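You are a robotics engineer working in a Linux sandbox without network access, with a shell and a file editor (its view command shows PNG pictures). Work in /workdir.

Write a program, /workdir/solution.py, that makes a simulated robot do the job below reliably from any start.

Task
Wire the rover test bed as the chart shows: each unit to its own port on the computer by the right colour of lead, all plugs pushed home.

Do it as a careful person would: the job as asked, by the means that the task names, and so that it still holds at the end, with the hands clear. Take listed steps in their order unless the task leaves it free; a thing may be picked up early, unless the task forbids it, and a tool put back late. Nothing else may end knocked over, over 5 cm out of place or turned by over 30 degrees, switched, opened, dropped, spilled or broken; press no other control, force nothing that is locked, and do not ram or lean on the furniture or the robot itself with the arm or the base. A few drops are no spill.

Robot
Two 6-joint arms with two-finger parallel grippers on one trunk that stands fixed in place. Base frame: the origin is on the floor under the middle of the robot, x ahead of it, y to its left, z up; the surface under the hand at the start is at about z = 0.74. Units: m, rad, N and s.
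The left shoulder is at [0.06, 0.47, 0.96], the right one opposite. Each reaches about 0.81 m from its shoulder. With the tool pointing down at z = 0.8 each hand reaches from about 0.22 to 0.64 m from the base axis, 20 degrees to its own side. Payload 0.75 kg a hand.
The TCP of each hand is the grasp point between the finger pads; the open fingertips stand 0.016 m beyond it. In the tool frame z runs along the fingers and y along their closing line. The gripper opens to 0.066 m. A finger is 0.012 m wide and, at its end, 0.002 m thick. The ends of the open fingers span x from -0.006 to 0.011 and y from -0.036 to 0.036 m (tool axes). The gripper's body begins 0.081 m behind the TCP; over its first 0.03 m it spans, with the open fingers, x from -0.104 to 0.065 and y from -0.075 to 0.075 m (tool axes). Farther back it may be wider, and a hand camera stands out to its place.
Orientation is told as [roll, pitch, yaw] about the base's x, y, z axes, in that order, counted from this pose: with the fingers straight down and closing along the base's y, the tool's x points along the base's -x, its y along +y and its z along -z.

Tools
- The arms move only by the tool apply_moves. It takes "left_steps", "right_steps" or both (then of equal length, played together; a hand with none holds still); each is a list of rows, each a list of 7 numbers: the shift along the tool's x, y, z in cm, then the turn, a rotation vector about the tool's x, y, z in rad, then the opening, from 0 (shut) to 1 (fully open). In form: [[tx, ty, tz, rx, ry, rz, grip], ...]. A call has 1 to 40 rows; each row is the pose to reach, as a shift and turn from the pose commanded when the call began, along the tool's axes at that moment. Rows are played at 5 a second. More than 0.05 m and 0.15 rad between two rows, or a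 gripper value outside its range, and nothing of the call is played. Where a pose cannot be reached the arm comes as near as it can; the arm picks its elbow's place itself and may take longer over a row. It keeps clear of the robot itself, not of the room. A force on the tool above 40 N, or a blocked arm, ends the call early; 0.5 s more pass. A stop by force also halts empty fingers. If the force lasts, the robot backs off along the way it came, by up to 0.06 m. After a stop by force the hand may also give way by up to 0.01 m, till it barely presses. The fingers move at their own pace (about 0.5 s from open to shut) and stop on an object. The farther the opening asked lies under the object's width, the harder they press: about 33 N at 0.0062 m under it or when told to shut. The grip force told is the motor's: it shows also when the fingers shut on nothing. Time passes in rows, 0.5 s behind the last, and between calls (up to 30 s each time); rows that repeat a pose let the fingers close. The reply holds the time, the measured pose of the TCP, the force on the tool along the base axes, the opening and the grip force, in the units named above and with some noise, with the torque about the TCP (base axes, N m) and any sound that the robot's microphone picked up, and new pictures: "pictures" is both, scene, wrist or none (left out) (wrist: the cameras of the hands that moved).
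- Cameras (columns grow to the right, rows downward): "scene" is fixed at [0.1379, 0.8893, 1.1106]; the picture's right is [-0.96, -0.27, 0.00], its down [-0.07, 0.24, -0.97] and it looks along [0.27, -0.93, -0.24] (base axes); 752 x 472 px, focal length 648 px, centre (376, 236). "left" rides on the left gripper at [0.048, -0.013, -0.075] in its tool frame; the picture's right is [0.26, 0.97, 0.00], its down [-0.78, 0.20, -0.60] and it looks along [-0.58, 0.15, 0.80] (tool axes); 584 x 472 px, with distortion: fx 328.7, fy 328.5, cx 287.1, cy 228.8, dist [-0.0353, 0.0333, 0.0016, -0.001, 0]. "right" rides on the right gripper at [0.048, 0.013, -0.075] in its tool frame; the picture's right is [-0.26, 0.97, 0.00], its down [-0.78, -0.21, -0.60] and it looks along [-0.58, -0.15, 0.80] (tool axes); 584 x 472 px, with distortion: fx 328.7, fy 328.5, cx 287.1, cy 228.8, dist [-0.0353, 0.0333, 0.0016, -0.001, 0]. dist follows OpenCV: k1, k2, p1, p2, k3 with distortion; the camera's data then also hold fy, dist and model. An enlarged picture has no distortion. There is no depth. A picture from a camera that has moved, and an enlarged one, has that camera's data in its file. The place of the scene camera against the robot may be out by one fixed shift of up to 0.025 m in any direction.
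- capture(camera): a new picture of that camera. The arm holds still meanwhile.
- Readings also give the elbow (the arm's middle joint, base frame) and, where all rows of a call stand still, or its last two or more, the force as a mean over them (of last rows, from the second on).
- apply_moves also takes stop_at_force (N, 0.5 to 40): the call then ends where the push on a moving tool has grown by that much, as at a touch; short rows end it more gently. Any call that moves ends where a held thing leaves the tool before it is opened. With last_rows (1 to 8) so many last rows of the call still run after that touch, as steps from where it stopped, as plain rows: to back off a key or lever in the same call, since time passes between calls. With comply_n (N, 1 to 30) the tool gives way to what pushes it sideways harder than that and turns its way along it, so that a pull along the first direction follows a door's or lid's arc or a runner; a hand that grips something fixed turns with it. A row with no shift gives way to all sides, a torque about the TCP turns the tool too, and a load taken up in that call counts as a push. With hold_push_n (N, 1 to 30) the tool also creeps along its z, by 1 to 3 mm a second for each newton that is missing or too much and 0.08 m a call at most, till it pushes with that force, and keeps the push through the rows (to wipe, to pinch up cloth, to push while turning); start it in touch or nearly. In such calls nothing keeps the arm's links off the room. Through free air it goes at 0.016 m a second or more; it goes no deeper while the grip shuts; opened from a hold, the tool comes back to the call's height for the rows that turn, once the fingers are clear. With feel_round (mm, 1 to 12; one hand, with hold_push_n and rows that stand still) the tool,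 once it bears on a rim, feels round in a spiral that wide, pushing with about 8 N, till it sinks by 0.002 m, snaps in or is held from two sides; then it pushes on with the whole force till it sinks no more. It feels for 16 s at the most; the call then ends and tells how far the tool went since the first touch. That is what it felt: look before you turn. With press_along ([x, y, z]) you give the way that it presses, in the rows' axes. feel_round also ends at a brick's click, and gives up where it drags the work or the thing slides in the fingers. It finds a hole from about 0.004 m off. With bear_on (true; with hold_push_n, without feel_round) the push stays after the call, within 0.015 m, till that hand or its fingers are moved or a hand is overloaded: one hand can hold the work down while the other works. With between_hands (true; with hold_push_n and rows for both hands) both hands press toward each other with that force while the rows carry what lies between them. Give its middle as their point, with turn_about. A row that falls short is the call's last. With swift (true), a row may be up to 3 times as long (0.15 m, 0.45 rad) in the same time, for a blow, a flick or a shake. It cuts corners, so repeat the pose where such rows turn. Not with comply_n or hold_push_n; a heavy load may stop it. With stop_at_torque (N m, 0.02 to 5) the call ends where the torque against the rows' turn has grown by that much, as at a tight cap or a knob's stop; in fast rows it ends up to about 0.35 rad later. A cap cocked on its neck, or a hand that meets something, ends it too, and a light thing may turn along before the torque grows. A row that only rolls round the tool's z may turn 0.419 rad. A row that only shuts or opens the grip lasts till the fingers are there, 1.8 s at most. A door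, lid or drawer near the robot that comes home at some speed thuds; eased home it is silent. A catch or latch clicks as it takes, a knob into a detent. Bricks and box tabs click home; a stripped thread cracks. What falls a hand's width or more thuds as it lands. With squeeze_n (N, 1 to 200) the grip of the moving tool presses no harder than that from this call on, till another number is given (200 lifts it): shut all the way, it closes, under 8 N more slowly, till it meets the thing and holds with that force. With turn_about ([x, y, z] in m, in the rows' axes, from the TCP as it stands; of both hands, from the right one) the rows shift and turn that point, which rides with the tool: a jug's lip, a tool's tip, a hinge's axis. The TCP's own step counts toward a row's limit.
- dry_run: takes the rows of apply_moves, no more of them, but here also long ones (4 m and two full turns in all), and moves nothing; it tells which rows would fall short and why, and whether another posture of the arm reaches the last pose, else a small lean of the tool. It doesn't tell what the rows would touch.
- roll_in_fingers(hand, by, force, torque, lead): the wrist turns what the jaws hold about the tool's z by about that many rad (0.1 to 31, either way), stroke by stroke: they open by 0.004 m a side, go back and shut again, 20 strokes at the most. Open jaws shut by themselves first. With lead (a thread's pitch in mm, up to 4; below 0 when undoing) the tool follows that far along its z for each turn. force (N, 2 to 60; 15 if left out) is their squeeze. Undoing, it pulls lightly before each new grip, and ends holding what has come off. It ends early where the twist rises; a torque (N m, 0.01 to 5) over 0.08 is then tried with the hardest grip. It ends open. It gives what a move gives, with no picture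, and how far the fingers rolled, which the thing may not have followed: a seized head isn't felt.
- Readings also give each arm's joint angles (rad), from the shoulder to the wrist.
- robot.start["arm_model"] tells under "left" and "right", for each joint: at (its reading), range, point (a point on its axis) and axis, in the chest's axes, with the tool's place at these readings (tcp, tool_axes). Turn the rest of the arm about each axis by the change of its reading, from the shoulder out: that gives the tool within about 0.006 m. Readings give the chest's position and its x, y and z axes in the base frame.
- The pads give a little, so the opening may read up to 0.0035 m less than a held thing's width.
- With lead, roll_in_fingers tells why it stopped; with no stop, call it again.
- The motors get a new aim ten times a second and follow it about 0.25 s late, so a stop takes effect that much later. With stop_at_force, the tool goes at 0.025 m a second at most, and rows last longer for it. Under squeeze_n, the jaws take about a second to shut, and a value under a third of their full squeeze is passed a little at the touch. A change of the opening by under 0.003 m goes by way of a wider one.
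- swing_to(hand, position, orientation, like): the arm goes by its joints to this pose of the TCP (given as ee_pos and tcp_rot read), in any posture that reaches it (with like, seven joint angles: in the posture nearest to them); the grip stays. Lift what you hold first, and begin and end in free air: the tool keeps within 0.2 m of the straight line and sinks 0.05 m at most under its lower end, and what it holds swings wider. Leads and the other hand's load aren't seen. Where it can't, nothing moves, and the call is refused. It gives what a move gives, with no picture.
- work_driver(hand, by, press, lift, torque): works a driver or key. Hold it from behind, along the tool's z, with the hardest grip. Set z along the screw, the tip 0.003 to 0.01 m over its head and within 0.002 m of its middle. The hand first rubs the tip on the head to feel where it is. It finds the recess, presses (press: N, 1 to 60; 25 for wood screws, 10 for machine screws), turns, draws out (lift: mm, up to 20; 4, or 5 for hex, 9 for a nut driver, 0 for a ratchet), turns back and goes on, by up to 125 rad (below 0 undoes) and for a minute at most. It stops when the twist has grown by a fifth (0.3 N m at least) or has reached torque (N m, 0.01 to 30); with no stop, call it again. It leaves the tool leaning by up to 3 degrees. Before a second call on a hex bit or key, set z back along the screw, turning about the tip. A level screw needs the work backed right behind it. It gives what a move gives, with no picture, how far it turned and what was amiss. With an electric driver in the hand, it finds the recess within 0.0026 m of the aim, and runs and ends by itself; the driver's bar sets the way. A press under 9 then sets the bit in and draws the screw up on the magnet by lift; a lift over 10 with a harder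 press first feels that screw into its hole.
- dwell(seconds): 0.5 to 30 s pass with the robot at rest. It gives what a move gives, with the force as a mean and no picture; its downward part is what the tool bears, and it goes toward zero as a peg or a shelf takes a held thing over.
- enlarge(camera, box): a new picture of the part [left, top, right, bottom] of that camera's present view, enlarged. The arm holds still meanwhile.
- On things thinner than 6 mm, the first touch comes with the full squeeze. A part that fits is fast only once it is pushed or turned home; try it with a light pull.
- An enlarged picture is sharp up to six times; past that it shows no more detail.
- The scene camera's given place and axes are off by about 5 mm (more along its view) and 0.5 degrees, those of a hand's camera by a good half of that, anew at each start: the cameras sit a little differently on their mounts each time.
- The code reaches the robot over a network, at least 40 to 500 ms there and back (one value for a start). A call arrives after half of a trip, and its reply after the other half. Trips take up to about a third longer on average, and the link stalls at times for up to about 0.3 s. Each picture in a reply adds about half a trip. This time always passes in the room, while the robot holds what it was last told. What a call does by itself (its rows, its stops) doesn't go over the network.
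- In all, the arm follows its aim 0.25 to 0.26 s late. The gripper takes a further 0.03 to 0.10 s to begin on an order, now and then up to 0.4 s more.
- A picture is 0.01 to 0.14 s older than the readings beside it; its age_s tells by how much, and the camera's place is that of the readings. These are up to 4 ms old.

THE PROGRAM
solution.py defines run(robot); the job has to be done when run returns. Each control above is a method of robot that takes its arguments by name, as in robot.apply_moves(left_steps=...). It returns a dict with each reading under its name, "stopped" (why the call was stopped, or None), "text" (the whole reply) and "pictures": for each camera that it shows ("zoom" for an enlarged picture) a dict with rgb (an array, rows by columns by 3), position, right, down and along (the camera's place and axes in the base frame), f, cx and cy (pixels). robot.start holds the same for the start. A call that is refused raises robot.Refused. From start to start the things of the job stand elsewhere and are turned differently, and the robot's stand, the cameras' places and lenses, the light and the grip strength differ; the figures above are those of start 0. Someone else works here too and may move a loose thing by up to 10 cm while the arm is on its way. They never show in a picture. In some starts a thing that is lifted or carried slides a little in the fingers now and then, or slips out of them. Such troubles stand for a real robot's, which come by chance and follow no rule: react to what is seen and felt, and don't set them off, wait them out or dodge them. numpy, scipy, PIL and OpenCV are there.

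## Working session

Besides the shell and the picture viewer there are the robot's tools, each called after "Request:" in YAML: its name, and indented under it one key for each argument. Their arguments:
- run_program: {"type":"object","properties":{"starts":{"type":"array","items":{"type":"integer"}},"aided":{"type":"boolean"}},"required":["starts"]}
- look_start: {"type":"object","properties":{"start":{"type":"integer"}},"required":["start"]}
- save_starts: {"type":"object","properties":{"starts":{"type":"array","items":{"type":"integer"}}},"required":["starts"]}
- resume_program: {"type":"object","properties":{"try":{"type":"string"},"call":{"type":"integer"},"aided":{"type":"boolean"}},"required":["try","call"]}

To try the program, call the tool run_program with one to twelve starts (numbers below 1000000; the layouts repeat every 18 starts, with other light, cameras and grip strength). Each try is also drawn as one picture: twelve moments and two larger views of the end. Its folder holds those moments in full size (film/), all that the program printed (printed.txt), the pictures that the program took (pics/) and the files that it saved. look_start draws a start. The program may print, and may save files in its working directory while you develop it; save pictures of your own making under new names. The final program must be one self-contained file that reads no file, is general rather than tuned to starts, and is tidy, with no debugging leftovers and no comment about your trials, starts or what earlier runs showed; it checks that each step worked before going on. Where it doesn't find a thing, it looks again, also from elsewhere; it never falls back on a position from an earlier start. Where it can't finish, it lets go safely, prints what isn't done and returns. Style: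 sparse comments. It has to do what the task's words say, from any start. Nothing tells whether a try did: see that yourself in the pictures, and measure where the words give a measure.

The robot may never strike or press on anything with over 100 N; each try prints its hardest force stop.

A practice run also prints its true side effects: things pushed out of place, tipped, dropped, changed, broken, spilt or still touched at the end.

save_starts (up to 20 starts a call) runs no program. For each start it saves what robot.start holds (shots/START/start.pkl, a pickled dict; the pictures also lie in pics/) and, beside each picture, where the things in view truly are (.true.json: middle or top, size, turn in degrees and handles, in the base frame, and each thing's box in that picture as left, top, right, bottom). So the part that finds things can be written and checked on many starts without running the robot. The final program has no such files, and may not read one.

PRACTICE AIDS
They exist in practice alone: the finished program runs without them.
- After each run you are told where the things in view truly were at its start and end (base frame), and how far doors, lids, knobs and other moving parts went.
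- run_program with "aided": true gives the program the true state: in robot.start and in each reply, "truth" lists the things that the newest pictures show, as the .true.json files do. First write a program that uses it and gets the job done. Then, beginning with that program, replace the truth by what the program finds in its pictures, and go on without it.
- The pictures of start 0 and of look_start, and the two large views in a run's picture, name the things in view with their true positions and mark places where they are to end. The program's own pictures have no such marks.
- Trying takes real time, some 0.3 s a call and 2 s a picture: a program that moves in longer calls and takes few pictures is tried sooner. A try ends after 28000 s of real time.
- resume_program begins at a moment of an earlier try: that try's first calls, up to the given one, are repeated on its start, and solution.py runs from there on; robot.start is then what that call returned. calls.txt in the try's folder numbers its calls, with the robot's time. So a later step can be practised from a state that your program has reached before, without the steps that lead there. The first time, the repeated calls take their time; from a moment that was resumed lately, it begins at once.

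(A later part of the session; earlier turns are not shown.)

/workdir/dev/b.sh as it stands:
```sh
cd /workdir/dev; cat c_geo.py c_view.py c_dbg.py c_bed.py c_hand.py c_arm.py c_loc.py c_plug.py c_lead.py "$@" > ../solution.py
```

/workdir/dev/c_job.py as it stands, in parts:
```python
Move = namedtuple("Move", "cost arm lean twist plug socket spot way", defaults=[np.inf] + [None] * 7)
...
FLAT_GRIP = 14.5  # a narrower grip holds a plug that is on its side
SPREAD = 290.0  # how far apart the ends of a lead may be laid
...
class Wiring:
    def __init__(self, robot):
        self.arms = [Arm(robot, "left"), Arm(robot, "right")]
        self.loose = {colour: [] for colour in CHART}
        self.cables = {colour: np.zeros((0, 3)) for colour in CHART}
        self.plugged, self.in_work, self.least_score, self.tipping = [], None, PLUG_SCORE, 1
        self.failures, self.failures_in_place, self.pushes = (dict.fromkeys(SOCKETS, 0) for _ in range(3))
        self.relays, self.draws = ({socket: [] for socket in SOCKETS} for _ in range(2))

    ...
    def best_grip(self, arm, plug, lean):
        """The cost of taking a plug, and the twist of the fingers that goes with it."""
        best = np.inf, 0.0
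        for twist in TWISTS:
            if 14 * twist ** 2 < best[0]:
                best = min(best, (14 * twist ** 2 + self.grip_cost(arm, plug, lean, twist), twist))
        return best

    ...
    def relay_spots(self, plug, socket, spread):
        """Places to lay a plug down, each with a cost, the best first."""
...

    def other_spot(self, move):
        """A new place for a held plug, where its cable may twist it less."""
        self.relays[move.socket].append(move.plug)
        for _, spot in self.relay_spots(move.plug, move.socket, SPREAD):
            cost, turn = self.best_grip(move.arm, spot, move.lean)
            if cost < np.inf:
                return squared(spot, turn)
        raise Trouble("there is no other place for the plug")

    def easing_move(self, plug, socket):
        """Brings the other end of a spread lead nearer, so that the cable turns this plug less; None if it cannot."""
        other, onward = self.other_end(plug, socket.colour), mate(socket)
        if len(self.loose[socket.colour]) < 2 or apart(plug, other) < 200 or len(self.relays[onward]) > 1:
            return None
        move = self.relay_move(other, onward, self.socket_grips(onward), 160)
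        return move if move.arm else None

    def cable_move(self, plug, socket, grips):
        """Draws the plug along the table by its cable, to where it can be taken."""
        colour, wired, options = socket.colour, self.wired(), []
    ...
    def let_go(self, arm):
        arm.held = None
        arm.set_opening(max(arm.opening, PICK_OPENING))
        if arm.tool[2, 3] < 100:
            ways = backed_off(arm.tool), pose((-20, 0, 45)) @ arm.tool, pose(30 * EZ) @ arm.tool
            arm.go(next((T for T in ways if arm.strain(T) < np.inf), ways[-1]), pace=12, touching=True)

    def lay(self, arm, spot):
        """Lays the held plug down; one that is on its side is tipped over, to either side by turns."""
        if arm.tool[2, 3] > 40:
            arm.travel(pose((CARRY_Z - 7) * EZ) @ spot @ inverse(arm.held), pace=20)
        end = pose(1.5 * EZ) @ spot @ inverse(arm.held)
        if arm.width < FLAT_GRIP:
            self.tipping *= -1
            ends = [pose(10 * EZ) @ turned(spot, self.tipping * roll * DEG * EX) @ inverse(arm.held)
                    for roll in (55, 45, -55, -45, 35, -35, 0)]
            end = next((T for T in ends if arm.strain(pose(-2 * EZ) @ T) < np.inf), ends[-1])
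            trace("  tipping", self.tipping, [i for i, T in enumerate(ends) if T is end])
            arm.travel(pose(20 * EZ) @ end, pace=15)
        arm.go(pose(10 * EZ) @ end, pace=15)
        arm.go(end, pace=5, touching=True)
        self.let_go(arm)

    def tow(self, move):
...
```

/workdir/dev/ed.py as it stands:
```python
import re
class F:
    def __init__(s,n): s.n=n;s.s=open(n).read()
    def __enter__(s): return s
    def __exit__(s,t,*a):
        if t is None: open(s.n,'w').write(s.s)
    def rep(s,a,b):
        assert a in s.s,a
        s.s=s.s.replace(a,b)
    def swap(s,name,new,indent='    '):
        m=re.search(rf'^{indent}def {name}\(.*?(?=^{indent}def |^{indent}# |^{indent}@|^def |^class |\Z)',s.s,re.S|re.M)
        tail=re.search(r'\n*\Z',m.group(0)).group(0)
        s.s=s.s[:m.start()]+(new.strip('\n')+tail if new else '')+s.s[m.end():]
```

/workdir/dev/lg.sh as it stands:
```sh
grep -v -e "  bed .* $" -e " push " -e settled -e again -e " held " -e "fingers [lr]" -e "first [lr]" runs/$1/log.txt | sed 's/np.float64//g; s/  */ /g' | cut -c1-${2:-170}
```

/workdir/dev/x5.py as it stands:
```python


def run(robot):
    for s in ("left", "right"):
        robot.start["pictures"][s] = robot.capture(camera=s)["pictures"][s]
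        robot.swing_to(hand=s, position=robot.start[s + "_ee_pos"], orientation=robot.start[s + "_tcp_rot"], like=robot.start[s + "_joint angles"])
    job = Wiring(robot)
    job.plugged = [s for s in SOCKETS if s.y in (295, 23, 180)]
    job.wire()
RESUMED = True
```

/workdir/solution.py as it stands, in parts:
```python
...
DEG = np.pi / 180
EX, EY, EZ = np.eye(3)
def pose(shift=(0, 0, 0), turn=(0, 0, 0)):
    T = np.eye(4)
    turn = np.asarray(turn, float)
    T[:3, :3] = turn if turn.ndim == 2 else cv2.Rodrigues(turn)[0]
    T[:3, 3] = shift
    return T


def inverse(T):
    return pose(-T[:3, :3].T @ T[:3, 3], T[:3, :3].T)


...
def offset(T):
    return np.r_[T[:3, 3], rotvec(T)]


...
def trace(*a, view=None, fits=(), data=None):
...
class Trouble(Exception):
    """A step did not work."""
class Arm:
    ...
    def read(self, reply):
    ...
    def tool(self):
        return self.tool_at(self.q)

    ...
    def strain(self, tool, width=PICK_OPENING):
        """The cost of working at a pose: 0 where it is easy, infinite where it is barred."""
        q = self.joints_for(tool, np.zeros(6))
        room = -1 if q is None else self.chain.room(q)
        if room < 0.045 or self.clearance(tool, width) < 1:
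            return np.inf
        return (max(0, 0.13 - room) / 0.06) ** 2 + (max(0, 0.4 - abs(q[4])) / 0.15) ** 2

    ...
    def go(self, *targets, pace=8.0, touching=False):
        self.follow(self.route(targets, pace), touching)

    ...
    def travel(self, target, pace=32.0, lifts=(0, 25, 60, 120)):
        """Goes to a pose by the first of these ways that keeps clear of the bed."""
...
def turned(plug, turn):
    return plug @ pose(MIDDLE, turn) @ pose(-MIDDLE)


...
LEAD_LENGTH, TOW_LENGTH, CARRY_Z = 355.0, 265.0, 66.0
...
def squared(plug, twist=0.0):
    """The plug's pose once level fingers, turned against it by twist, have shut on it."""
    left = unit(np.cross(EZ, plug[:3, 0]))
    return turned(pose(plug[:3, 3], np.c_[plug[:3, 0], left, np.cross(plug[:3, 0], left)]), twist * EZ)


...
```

```bash
cd /workdir; sh dev/lg.sh 032_start72 | head -120
```

```text
 survey 716.10 y(-57,4,-27) y(-55,-73,-28) g(-70,-14,29) g(-55,-240,-11) ['blue']
#12 inspect CAMERA left 74 0.99 [-4.3 0. 0.3 -1.1 4. -1.4] 180
 order {'blue': 12.0, 'yellow': 24.0, 'green': 31.0} y-73>-180:0.0 g-14>-23:0.0 g-240>-295:0.0 y4>-69:7.8
 plan yellow -180 right 1.71 lean 33 twist 20 (-55,-73,-28) None 
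 hover [ 0.3 -0.9 -0.1 1.3 -2.7 -0.6]
#14 near [1.0] 99 [-0. -0.1 -0.1 -0.3 2.9 0.4] [-55.4 -73.6 6.5 1.5 5.1 -28.2]
 grip [-0.5 -0.6 0.8] 16.00 [-4.4 -8.7 1.8]
 tow -355.00 (-74,-54,65) 2.51
 survey 770.00 b(-98,-154,-86) y(-62,-196,-39) g(-71,-16,29) g(-55,-240,-10) []
#22 inspect MOTOR right 75 1.00 [-0.5 -0. -0.1 1.5 2.2 1.6] -180
 order {'blue': 12.0, 'yellow': 23.5, 'green': 41.0} b-154>69:0.0 y-196>-69:0.0 g-16>-23:0.0 g-240>-295:0.0
 plan blue 69 left 0.00 lean 33 twist 0 (-98,-154,-86) None 
 hover [ 1.5 -1.1 0. 2.6 -0.7 0.2]
 parting 0 [0.0, 0.0, 0.0, 0.0, 0.0]
#24 near [0.81, 0.71, 0.51, 0.5, 0.68, 0.99, 0.99] 114 [-1.7 7.7 -0.2 86.2 4.2 2.5] [ -91. -153.7 7.1 72.6 -62.4 -62.7]
 roll 89.35 0.00
 grip [-0.5 -0.1 -0.8] 13.80 [-4.2 6.1 6.4]
#25 caught [0 1 0]
 TROUBLE another lead lies between the fingers
 STOP 2 stopped in row 1 (left hand): the force on the tool passed its limit at 40 N (the readings are from after the stop); the commanded pose is now the measured one []
 survey 804.00 b(-73,-158,-71) y(-66,-202,-78) g(-55,-239,-10) g(-75,-15,31) []
#29 inspect MOTOR right 75 1.00 [-0.5 -0. -0.1 1.3 2.1 1.5] -180
 order {'blue': 12.0, 'yellow': 23.6, 'green': 41.0} b-158>69:-1.0 y-202>-69:0.0 g-15>-23:0.0 g-239>-295:0.0
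 plan blue 69 left 0.06 lean 33 twist 0 (-73,-158,-71) None 
 hover [ 1.6 -0.4 -0.1 -0.6 5.7 0.9]
 parting 6 [4.0, 2.7, 0.0, 0.0, 0.0]
#31 near [0.71, 0.71, 0.53, 0.72, 0.73, 0.68, 0.97] 101 [-1.7 -3.3 -0.1 91. -2.2 -0.1] [ -76.6 -158.7 7. 76.6 -55.7 -55.7]
 roll 89.77 0.00
 grip [-0.3 -0.3 -0.1] 1.60 [-0.6 1.7 0.7]
 TROUBLE the fingers did not close on the blue plug alone
 survey 849.20 b(-70,-163,-74) y(-70,-193,-88) g(-76,-15,26) g(-55,-239,-9) []
#35 inspect MOTOR right 75 1.00 [-0.6 -0.1 0. 1.8 1.8 1.2] -180
 order {'blue': 12.0, 'yellow': 23.9, 'green': 41.0} b-163>69:1.0 y-193>-69:0.0 g-15>-23:0.0 g-239>-295:0.0
 plan blue 69 left 9.71 lean 11 twist 0 (-82,-119,-79) (-92,-70,-79) CABLE draw 
 cable 17 0.08 1.21
 grip [ 0.4 -0.3 -0.1] 2.20 [-5.6 9.6 3.2]
 drawn 2.20 [ 4.6 -7.2 -2.9]
 survey 881.80 b(-75,-115,-72) y(-81,-169,-76) g(-103,9,36) g(-55,-239,-11) []
#40 inspect MOTOR right 75 1.00 [-0.6 -0.1 0. 1.5 1.9 1.3] -180
 order {'blue': 12.0, 'yellow': 23.8, 'green': 41.0} b-115>69:1.0 y-169>-69:0.0 g9>-23:0.0 g-239>-295:0.1
 plan blue 69 left 0.00 lean 33 twist 0 (-75,-115,-72) None 
 hover [-0.1 0.6 3.1 -1. 3. 0.9]
 parting 0 [4.0, 4.0, 4.0, 3.9, 1.1]
#42 near [0.75, 0.73, 0.74, 0.59, 0.64, 1.0, 0.98] 120 [ 1.8 1.4 -0.9 62.4 -3.3 0.8] [ -72.2 -115.4 9.2 45.2 -32.4 -67. ]
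 roll 52.17 28.65
 grip [ 1.3 -1.1 0.5] 16.00 [ 2.8 -3.1 -1.2]
#43 caught [0 0 0]
 survey 942.10 y(-63,-165,-61) g(-102,9,35) g(-55,-240,-11) []
#51 inspect CAMERA left 73 0.96 [-0.5 0.1 0. -2.2 2.3 -1.2] 69
 order {'yellow': 12.0, 'green': 27.5} y-165>-69:0.0 g9>-23:0.0 g-240>-295:0.1 g-240>-23:18.4
 plan yellow -69 left 0.00 lean 33 twist 0 (-63,-165,-61) None 
 hover [ 3.7 -7.4 -0.6 0.4 -0.1 -10.5]
 parting 0 [4.0, 4.0, 4.0, 4.0, 4.0]
#53 near [0.83, 0.83, 0.73, 0.33, 0.73, 0.68, 0.64] 100 [ 8.8 1. -0.2 -0.1 1.6 6.3] [ -63.4 -179.5 6.4 0.6 0.3 -65.3]
 STOP 1 stopped in row 1 (left hand): the force on the tool passed its limit at 40 N (the readings are from after the stop); the commanded pose is now the measured one []
 grip [2.1 1. 0.2] 15.70 [ 1.6 -2.1 2.1]
#54 caught [0 0 0]
 TROUBLE the yellow plug has slid in the fingers
 survey 988.40 y(-81,-64,32) g(-102,9,35) g(-55,-239,-10) []
#60 inspect CAMERA left 72 0.95 [-0.3 -0.1 -0.4 -1.9 2.7 -1.4] 69
 order {'yellow': 12.0, 'green': 28.9} y-64>-69:-1.0 g9>-23:0.0 g-239>-295:0.1 g-239>-23:18.4
 plan yellow -69 left 0.08 lean 33 twist 0 (-81,-64,32) None 
 hover [ 0.7 -0.7 0.5 -2.5 1.8 -0.7]
#62 near [1.0] 108 [ 0.3 -0.2 -0.7 -1.1 -0.3 -0.4] [-79.4 -64.7 5.8 -0.1 0.4 31.1]
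 grip [0.3 0.1 0. ] 16.00 [ 1.3 -5.9 -0.5]
 survey 1037.50 g(-100,7,35) g(-55,-240,-12) []
#70 inspect DRIVE left 77 0.99 [-0.4 0. 0. 0.7 0.5 -1.1] -69
 order {'green': 24.0} g7>-23:0.0 g-240>-295:0.1 g-240>-23:18.5 g7>-295:21.0
 plan green -23 left 0.00 lean 33 twist 0 (-100,7,35) None 
 hover [ 0.1 0.5 -0.3 0.7 3. -1.3]
 parting 0 [4.0, 4.0, 4.0, 4.0, 4.0]
#72 near [1.0] 124 [ 1.1 0.2 -0.6 -0.8 0.4 -0.2] [-99.8 8.4 6.1 -0.1 1.1 33.3]
 grip [ 1. 0.7 -0.4] 16.00 [-0.5 -2. 3.3]
#73 caught [0 0 0]
 tow -23.00 (-55,-240,-12) 0.14
 survey 1083.50 g(-55,-240,-30) []
#81 inspect RADIO left 74 0.99 [-0.4 0. 0. -1.7 2.1 -0.8] -23
 order {'green': 12.0} g-240>-295:0.0
 plan green -295 right 0.00 lean 33 twist 0 (-55,-240,-30) None 
 hover [-0.9 0.2 0.4 2.4 1. -0.5]
 parting 0 [4.0, 4.0, 4.0, 4.0, 4.0]
#83 near [1.0] 102 [ 2.4 -0.4 -1.5 -0.5 -1.1 0. ] [ -53.7 -241.2 6.1 0.1 0.1 -30.3]
 grip [-0.6 -1.1 -1.4] 16.00 [ 1.7 1.7 -0.7]
#84 caught [0 0 0]
 survey 1130.20 []
#92 inspect POWER left 75 1.00 [-0.6 -0. -0.1 -2.2 1.8 -2.7] 23
#94 inspect RADIO left 75 0.99 [-0.4 -0.1 -0.3 -2.1 2. -0.7] -23
#96 inspect CAMERA left 73 0.96 [-0.5 0. -0.2 -2.1 2.7 -1.4] 69
#98 inspect DRIVE left 78 1.00 [-0.4 -0.2 -0.1 0.4 0.6 -1.2] -69
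#100 inspect CAMERA left 74 0.99 [-4.8 -0.7 0.4 -2. 4.2 7.6] 180
#103 near [1.0] 107 [ 1.7 -0.8 -0.4 0.1 -0.8 8.3] [ -3.1 179.2 39.6 0.1 -0.8 8.3]
 grip [-0.6 -0.1 0. ] 15.70 [-5.6 2.3 4.5]
 survey 1160.60 []
#107 inspect POWER left 75 0.99 [-0.6 -0.2 -0.2 -1.8 1.8 -3.2] 23
#109 inspect RADIO left 75 0.99 [-0.5 0. 0. -2.3 1.8 -0.7] -23
#111 inspect CAMERA left 71 0.93 [-0.6 0.1 0. -2.1 2.3 -1.1] 69
#113 inspect DRIVE left 78 1.00 [-0.4 -0.1 -0.1 0.7 0.8 -1.3] -69
#115 inspect MOTOR right 73 1.00 [-0.9 -0.1 0. 0.9 2.8 1.6] -180
#117 inspect CAMERA left 76 0.99 [-2.3 -0.2 0.2 -1.7 4.4 3.8] 180
#120 near [0.99] 109 [ 1.6 -0.3 -0.7 -0.1 0.4 4.4] [ -0.6 179.7 39.3 -0.1 0.4 4.4]
 grip [ 0.3 -0.7 -0.5] 16.00 [ 3.7 -1.4 -0.1]
 survey 1192.30 []
#124 inspect POWER left 75 0.99 [-0.6 -0. -0.1 -2.1 1.5 -2.6] 23
#126 inspect RADIO left 75 0.99 [-0.5 0. 0. -2.2 2. -0.8] -23
#128 inspect CAMERA left 75 0.97 [-0.4 -0.1 -0.4 -1.9 2.9 -1.3] 69
#130 inspect DRIVE left 79 1.00 [-0.4 -0.1 -0.1 0.5 0.5 -1.2] -69
#132 inspect MOTOR right 73 1.00 [-0.9 -0.1 0. 1.2 2.8 1.6] -180
#134 inspect CAMERA left 74 0.99 [-1.7 -0.1 0.1 -0.9 4.7 1.7] 180
#137 inspect BATTERY left 78 1.00 [-0.5 0. -0.2 0.6 1.5 0.5] 295
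#139 inspect RADIO right 56 1.00 [-0.4 0. -0.3 0.3 2.3 0.4] -295
```

View /workdir/runs/032_start72/film.png

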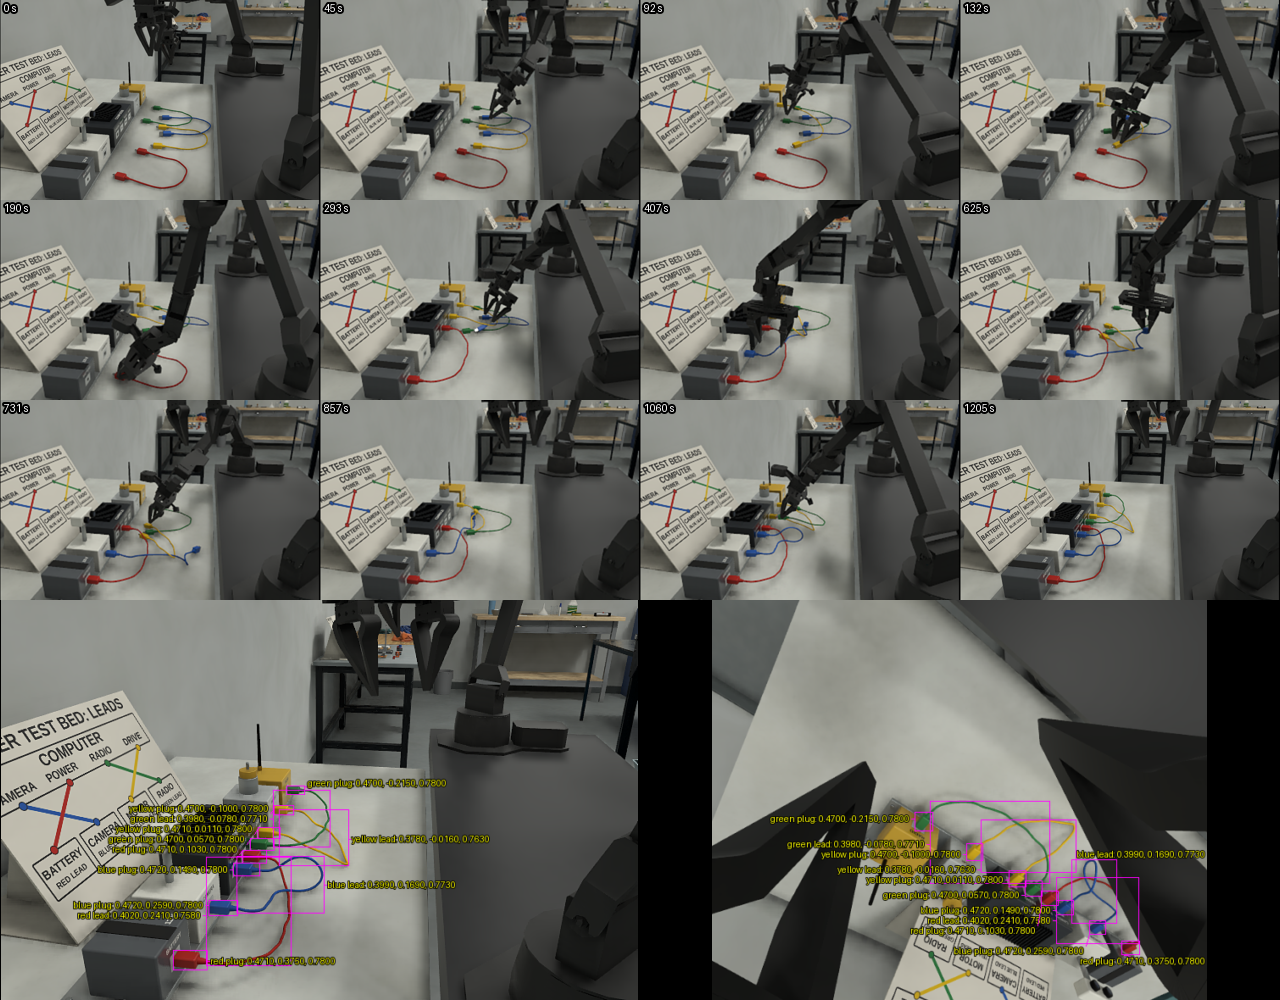

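```bash
cd /workdir/dev; sed -i 's/^    job.wire()/    job.prepare(); job.survey(); job.search()\n    job.wire()/' x5.py; sh b.sh c_job.py x5.py
```

```text
(no output)
```

Request:
resume_program:
  try: "031_start72"
  call: 407
  aided: true

```text
start 72: the program ran to its end; ended at 1406 s after 473 calls; force stops 1, the hardest at 40 N; side effects: none; picture: runs/033_start72/film.png
truly, at the start (base frame, m): blue lead middle [0.254, -0.024, 0.746]; blue plug middle [0.343, 0.059, 0.747], turned -80.0 degrees; blue plug middle [0.367, -0.069, 0.747], turned -79.0 degrees; red lead middle [0.314, 0.266, 0.743]; red plug middle [0.426, 0.31, 0.747], turned -102.0 degrees; red plug middle [0.399, 0.182, 0.747], turned -102.0 degrees; green lead middle [0.324, -0.081, 0.743]; green plug middle [0.431, -0.028, 0.747], turned -97.0 degrees; green plug middle [0.415, -0.157, 0.747], turned -97.0 degrees; yellow lead middle [0.261, 0.072, 0.743]; yellow plug middle [0.358, 0.142, 0.747], turned -87.0 degrees; yellow plug middle [0.364, 0.012, 0.747], turned -87.0 degrees; wiring chart middle [0.734, 0.111, 0.873], turned -93.0 degrees
truly, at the end (base frame, m): blue lead middle [0.403, 0.174, 0.771]; blue plug middle [0.472, 0.26, 0.78], turned 90.0 degrees; blue plug middle [0.473, 0.149, 0.78], turned 90.0 degrees; red lead middle [0.403, 0.242, 0.758]; red plug middle [0.471, 0.375, 0.78], turned -90.0 degrees; red plug middle [0.471, 0.103, 0.78], turned -91.0 degrees; green lead middle [0.399, -0.079, 0.765]; green plug middle [0.47, 0.057, 0.781], turned -90.0 degrees; green plug middle [0.47, -0.215, 0.78], turned -91.0 degrees; yellow lead middle [0.378, -0.022, 0.76]; yellow plug middle [0.47, 0.011, 0.779], turned -90.0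 degrees; yellow plug middle [0.471, -0.1, 0.78], turned -90.0 degrees
The blue plug lay on its side.
The blue plug lay on its side.
The blue plug lay on its side.
The blue plug lay on its side.
The blue plug lay on its side.
A step did not work: another lead lies between the fingers.
A step did not work: another lead lies between the fingers.
The yellow plug is not home in DRIVE on the computer.
The blue plug is not home in CAMERA on the camera.
All eight plugs are home.
```

```bash
cd /workdir; sh dev/lg.sh 033_start72 130 | grep -v "order\|inspect\|hover" | head -70; sh dev/lg.sh 033_start72 | tail -9
```

```text
 survey 715.80 y(-58,5,-27) y(-56,-72,-28) g(-70,-14,30) g(-55,-239,-9) ['blue']
 search left ((330, 380, 1020), 10, 0)
 search right ((330, 380, 1020), 10, 0)
 search left ((330, 110, 1000), -25, 0)
 search right ((330, 110, 1000), -25, 0)
 search left ((260, 150, 1020), -20, -22)
 survey 755.60 b(-253,59,-114) y(-57,2,-27) y(-55,-75,-28) g(-70,-17,29) g(-55,-240,-10) []
 plan blue 69 left 0.00 lean 33 twist 0 (-253,59,-114) None 
#20 no bed
#21 near [0.74, 0.74, 0.83, 0.47, 0.57, 0.5, 0.99] 93 [-11. -1.7 3.3 88.7 10.2 -13.3] [-252.2 58.9 8.1 68.3 -83.6 -97.2]
 roll -89.65 0.00
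 grip [ 1. -0.2 0.2] 12.80 [-1.1 2.9 1.6]
 tipping -1 [6]
 survey 791.40 b(-201,-8,-93) y(-58,5,-25) y(-57,-71,-28) g(-72,-13,30) g(-55,-239,-10) []
 plan blue 69 left 0.01 lean 33 twist 0 (-201,-8,-93) None 
 parting 0 [4.0, 4.0, 4.0, 4.0, 4.0]
#27 near [0.21, 0.79, 0.54, 0.81, 1.0, 0.57, 0.16] 96 [ -3.7 -10.6 3.5 -83.6 -0.9 2.5] [-214.5 -7.6 8.8 -61.9 64.5 -75.8]
 roll -81.23 0.00
 grip [-0.8 0.5 -1.5] 13.10 [ 1.9 -3.2 0.6]
#28 caught [0 0 0]
 tipping 1 [6]
 EXTRA yellow 0.43(-57,-76,-30) 0.47(-42,-12,-36) 0.49(-56,-73,-31) 0.47(-42,-10,-36) (-58,5,-25) (-57,-71,-28)
 survey 839.60 b(-111,-74,-84) y(-43,-7,-34) y(-58,-70,-27) g(-73,-13,30) g(-55,-239,-11) []
 plan blue 69 left 0.00 lean 33 twist 0 (-111,-74,-84) None 
 parting 0 [4.0, 4.0, 4.0, 4.0, 4.0]
#34 near [0.08, 0.78, 0.39, 0.59, 0.63, 0.71, 1.0] 104 [ -6.4 -13.9 0.3 100. -1. -6.1] [-124.3 -84.3 7.8 75. -61.5 -61.9]
 roll -89.38 0.00
 grip [-2.2 2.4 -4.1] 12.80 [-0.2 -0.2 -0.3]
#35 caught [0 0 0]
 tipping -1 [6]
 survey 889.30 b(-206,58,-90) y(-47,-5,-32) y(-58,-70,-27) g(-72,-13,29) g(-55,-239,-10) []
 plan blue 69 left 0.00 lean 33 twist 0 (-206,58,-90) None 
#41 near [0.7, 0.7, 0.78, 0.71, 0.47, 0.56, 1.0] 94 [ -7.7 -2.1 2.2 88.1 10.1 -15.2] [-207.9 59.7 7.2 79.5 -63.7 -81.9]
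 roll -89.79 0.00
 grip [-0.3 0.6 0.6] 12.80 [-1. 1. 2.2]
 tipping 1 [5]
 survey 926.10 b(-223,92,-116) y(-49,-4,-33) y(-58,-70,-27) g(-73,-13,29) g(-55,-239,-11) []
 plan blue 69 left 0.00 lean 33 twist 0 (-223,92,-116) None 
#46 no bed
#47 near [0.68, 0.68, 0.53, 0.57, 0.56, 0.52, 0.99] 93 [-10.2 0.1 2.5 91.6 9.8 -11.9] [-220.9 93.3 8.2 71.3 -78.4 -93.8]
 roll 89.96 0.00
 grip [-0.1 -0.4 0.4] 12.80 [0.4 0.2 0.2]
 swing [ -4.9 4.1 17. -43.7 2.5 43.1] [-108. 123.7 85.8] None 12.80
 tipping -1 [4]
 swing [ 3.7 7.4 0.5 6.3 -1.6 -7.1] [-77. 121.9 73.4] None 12.80
 survey 971.00 b(-75,112,-24) y(-50,-2,-34) y(-58,-70,-26) g(-72,-13,30) g(-55,-239,-10) []
 plan blue 69 left 0.24 lean 39 twist 0 (-75,112,-24) None 
 swing [ -6.3 1.8 12.9 19.5 11.5 -24.5] [-146.2 148.2 104.5] None 65.90
 parting 0 [4.0, 4.0, 4.0, 4.0, 4.0]
#53 near [0.97] 108 [ 1.1 0.2 -1.7 -1.8 4.6 1.2] [-74.7 111.1 6.9 -5.3 9.2 -24.6]
 grip [-0.5 -0.2 -0.6] 15.70 [-3. 3.3 3.4]
#54 caught [0 0 0]
 swing [ 7.5 24.7 0.3 31.9 -5.7 -30.8] [-110.3 108.5 170.8] None 65.90
 survey 1033.30 y(-57,-71,-26) y(-45,-10,-37) g(-72,-14,29) g(-55,-239,-10) []
 plan yellow -180 right 1.71 lean 33 twist 20 (-57,-71,-26) None 
#64 near [1.0] 101 [-0.4 0. 0. -0. 2.6 0.5] [-56.3 -72.1 6.5 1.4 5.4 -26.5]
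 grip [-0.2 0.4 -0.6] 16.00 [ 1.3 4.9 -0.2]
 tow -355.00 (-60,-55,61) 2.05
 survey 1082.80 y(-101,-24,59) g(-71,-38,28) g(-55,-240,-12) []
 plan yellow -69 right 6.31 lean 30 twist 0 (-101,-24,59) None 
 parting 0 [4.0, 4.0, 4.0, 4.0, 0.0]
#74 near [1.0] 116 [ 0.4 0.3 -0. 1.9 1.6 0.4] [-100.9 -21.8 6.1 -0.9 2. 57.1]
 grip [0.5 4.2 5.1] 15.70 [-1. 1. 9.]
#75 caught [0 0 0]
 survey 1141.70 g(-70,-40,28) g(-55,-240,-11) []
 plan green -23 left 0.00 lean 33 twist 0 (-70,-40,28) None 
 parting 0 [0.0, 0.0, 0.0, 0.0, 0.0]
#85 near [1.0] 97 [ 1.8 0.5 -0.7 -0.6 -0.5 -1.3] [-68.9 -38.6 5.8 0.1 1.3 24.4]
 STOP 1 stopped in row 1 (left hand): the force on the tool passed its limit at 40 N (the readings are from after the stop); the c
 grip [ 1.2 -0.1 0.7] 16.00 [ 0.9 -2.5 -1. ]
 survey 1391.50 []
#151 inspect POWER left 75 0.99 [-0.6 -0.2 -0.2 -1.7 1.8 -3. ] 23
#153 inspect RADIO left 73 0.97 [-0.6 -0. 0. -1.1 3. -0.5] -23
#155 inspect CAMERA left 73 0.96 [-0.6 0.1 0. -2.3 2.5 -1.1] 69
#157 inspect DRIVE left 79 1.00 [-0.9 0.1 -0. -1.2 -2. -1.6] -69
#159 inspect MOTOR right 75 1.00 [-0.8 -0.1 0. 1.3 2.5 1.5] -180
#161 inspect CAMERA left 76 0.99 [-0.8 -0.1 -0.3 -0.6 4.7 -0.5] 180
#164 inspect BATTERY left 76 1.00 [-0.5 -0. 0. 0.4 0.6 0.5] 295
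#166 inspect RADIO right 55 1.00 [-0.8 0. 0. -0.2 1.7 -0.6] -295
```

```bash
cd /workdir/dev; cat > /tmp/e2.py <<'EOF'
import sys; sys.path.insert(0,'.')
from ed import F
with F('c_job.py') as f:
    f.swap('other_spot','''
    def other_spot(self, move):
        """A new place for a plug that is held on its side, where it can be tipped and its cable may twist it less."""
        self.relays[move.socket].append(move.plug)
        best = Move()
        for cost, spot in self.relay_spots(move.plug, move.socket, SPREAD):
            laying, turn = self.best_grip(move.arm, spot, move.lean)
            cost += laying / 4 + 4 * (self.tipping_pose(move.arm, squared(spot, turn)) is None)
            best = Move(cost, spot=squared(spot, turn)) if cost < best.cost else best
        if best.spot is None:
            raise Trouble("there is no other place for the plug")
        return best.spot

    def tipping_pose(self, arm, spot):
        """Where a hand tips a plug over that it holds on its side; None where it has no room for that."""
        ends = (pose(10 * EZ) @ turned(spot, self.tipping * roll * DEG * EX) @ inverse(arm.held)
                for roll in (55, 45, -55, -45, 35, -35))
        return next((T for T in ends if arm.strain(pose(-2 * EZ) @ T) < np.inf), None)
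''')
    f.swap('lay','''
    def lay(self, arm, spot):
        """Lays the held plug down; one that is on its side is tipped over, to either side by turns."""
        if arm.tool[2, 3] > 40:
            arm.travel(pose((CARRY_Z - 7) * EZ) @ spot @ inverse(arm.held), pace=20)
        end = self.tipping_pose(arm, spot) if arm.width < FLAT_GRIP else None
        if end is None:
            end = pose((3 if arm.width < FLAT_GRIP else 1.5) * EZ) @ spot @ inverse(arm.held)
        else:
            self.tipping *= -1
            trace("  tipping", self.tipping, offset(inverse(spot) @ end @ arm.held) / U)
            arm.travel(pose(20 * EZ) @ end, pace=15)
        arm.go(pose(10 * EZ) @ end, pace=15)
        arm.go(end, pace=5, touching=True)
        self.let_go(arm)
''')
    f.rep('PLUG_SCORE, 1\n','PLUG_SCORE, -1\n')
EOF
python3 /tmp/e2.py; sh b.sh c_job.py x5.py; python3 -c "import ast;ast.parse(open('../solution.py').read())"
```

```text
(no output)
```

Request:
resume_program:
  try: "031_start72"
  call: 407
  aided: true

```text
start 72: the program ran to its end; ended at 1351 s after 438 calls; force stops 0; side effects: none; picture: runs/034_start72/film.png
truly, at the start (base frame, m): blue lead middle [0.254, -0.024, 0.746]; blue plug middle [0.343, 0.059, 0.747], turned -80.0 degrees; blue plug middle [0.367, -0.069, 0.747], turned -79.0 degrees; red lead middle [0.314, 0.266, 0.743]; red plug middle [0.426, 0.31, 0.747], turned -102.0 degrees; red plug middle [0.399, 0.182, 0.747], turned -102.0 degrees; green lead middle [0.324, -0.081, 0.743]; green plug middle [0.431, -0.028, 0.747], turned -97.0 degrees; green plug middle [0.415, -0.157, 0.747], turned -97.0 degrees; yellow lead middle [0.261, 0.072, 0.743]; yellow plug middle [0.358, 0.142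, 0.747], turned -87.0 degrees; yellow plug middle [0.364, 0.012, 0.747], turned -87.0 degrees; wiring chart middle [0.734, 0.111, 0.873], turned -93.0 degrees
truly, at the end (base frame, m): blue lead middle [0.404, 0.175, 0.771]; blue plug middle [0.473, 0.26, 0.78], turned 90.0 degrees; blue plug middle [0.472, 0.149, 0.78], turned 90.0 degrees; red lead middle [0.403, 0.243, 0.758]; red plug middle [0.471, 0.375, 0.78], turned -90.0 degrees; red plug middle [0.471, 0.103, 0.78], turned -91.0 degrees; green lead middle [0.398, -0.079, 0.771]; green plug middle [0.47, 0.057, 0.78], turned -89.0 degrees; green plug middle [0.47, -0.215, 0.78], turned -90.0 degrees; yellow lead middle [0.374, -0.027, 0.759]; yellow plug middle [0.47, 0.011, 0.779], turned -89.0 degrees; yellow plug middle [0.471, -0.1, 0.78], turned -90.0 degrees
The blue plug lay on its side.
The blue plug lay on its side.
The blue plug lay on its side.
The blue plug lay on its side.
The blue plug lay on its side.
A step did not work: another lead lies between the fingers.
The yellow plug is not home in DRIVE on the computer.
The blue plug is not home in CAMERA on the camera.
All eight plugs are home.
```

```bash
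cd /workdir; cat dev/strip.py; sh dev/b.sh c_job.py; python3 dev/strip.py /workdir/solution.py; wc -l solution.py; awk 'length>120' solution.py | wc -l; grep -n "trace\|#D\|pickle\|LOG" solution.py | head; python3 -m pyflakes solution.py 2>&1 | head
```

```text
import re,ast,sys
parts=[open(f'/workdir/dev/{n}.py').read() for n in 'c_geo c_view c_bed c_hand c_arm c_loc c_plug c_lead c_job'.split()]
L=[l for l in ''.join(parts).split('\n') if not l.rstrip().endswith('#D') and not re.match(r'\s*trace\(',l)]
s='\n'.join(L).rstrip()+'\n'
s=s[:s.index('def run(robot):')]+'def run(robot):\n    Wiring(robot).wire()\n'
ast.parse(s);assert 'trace' not in s and 'pickle' not in s
open(sys.argv[1],'w').write(s);print(len(L),'lines; long:',[i+1 for i,l in enumerate(s.split('\n')) if len(l)>120])
1803 lines; long: []
1799 solution.py
0
python3.13: No module named pyflakes
```

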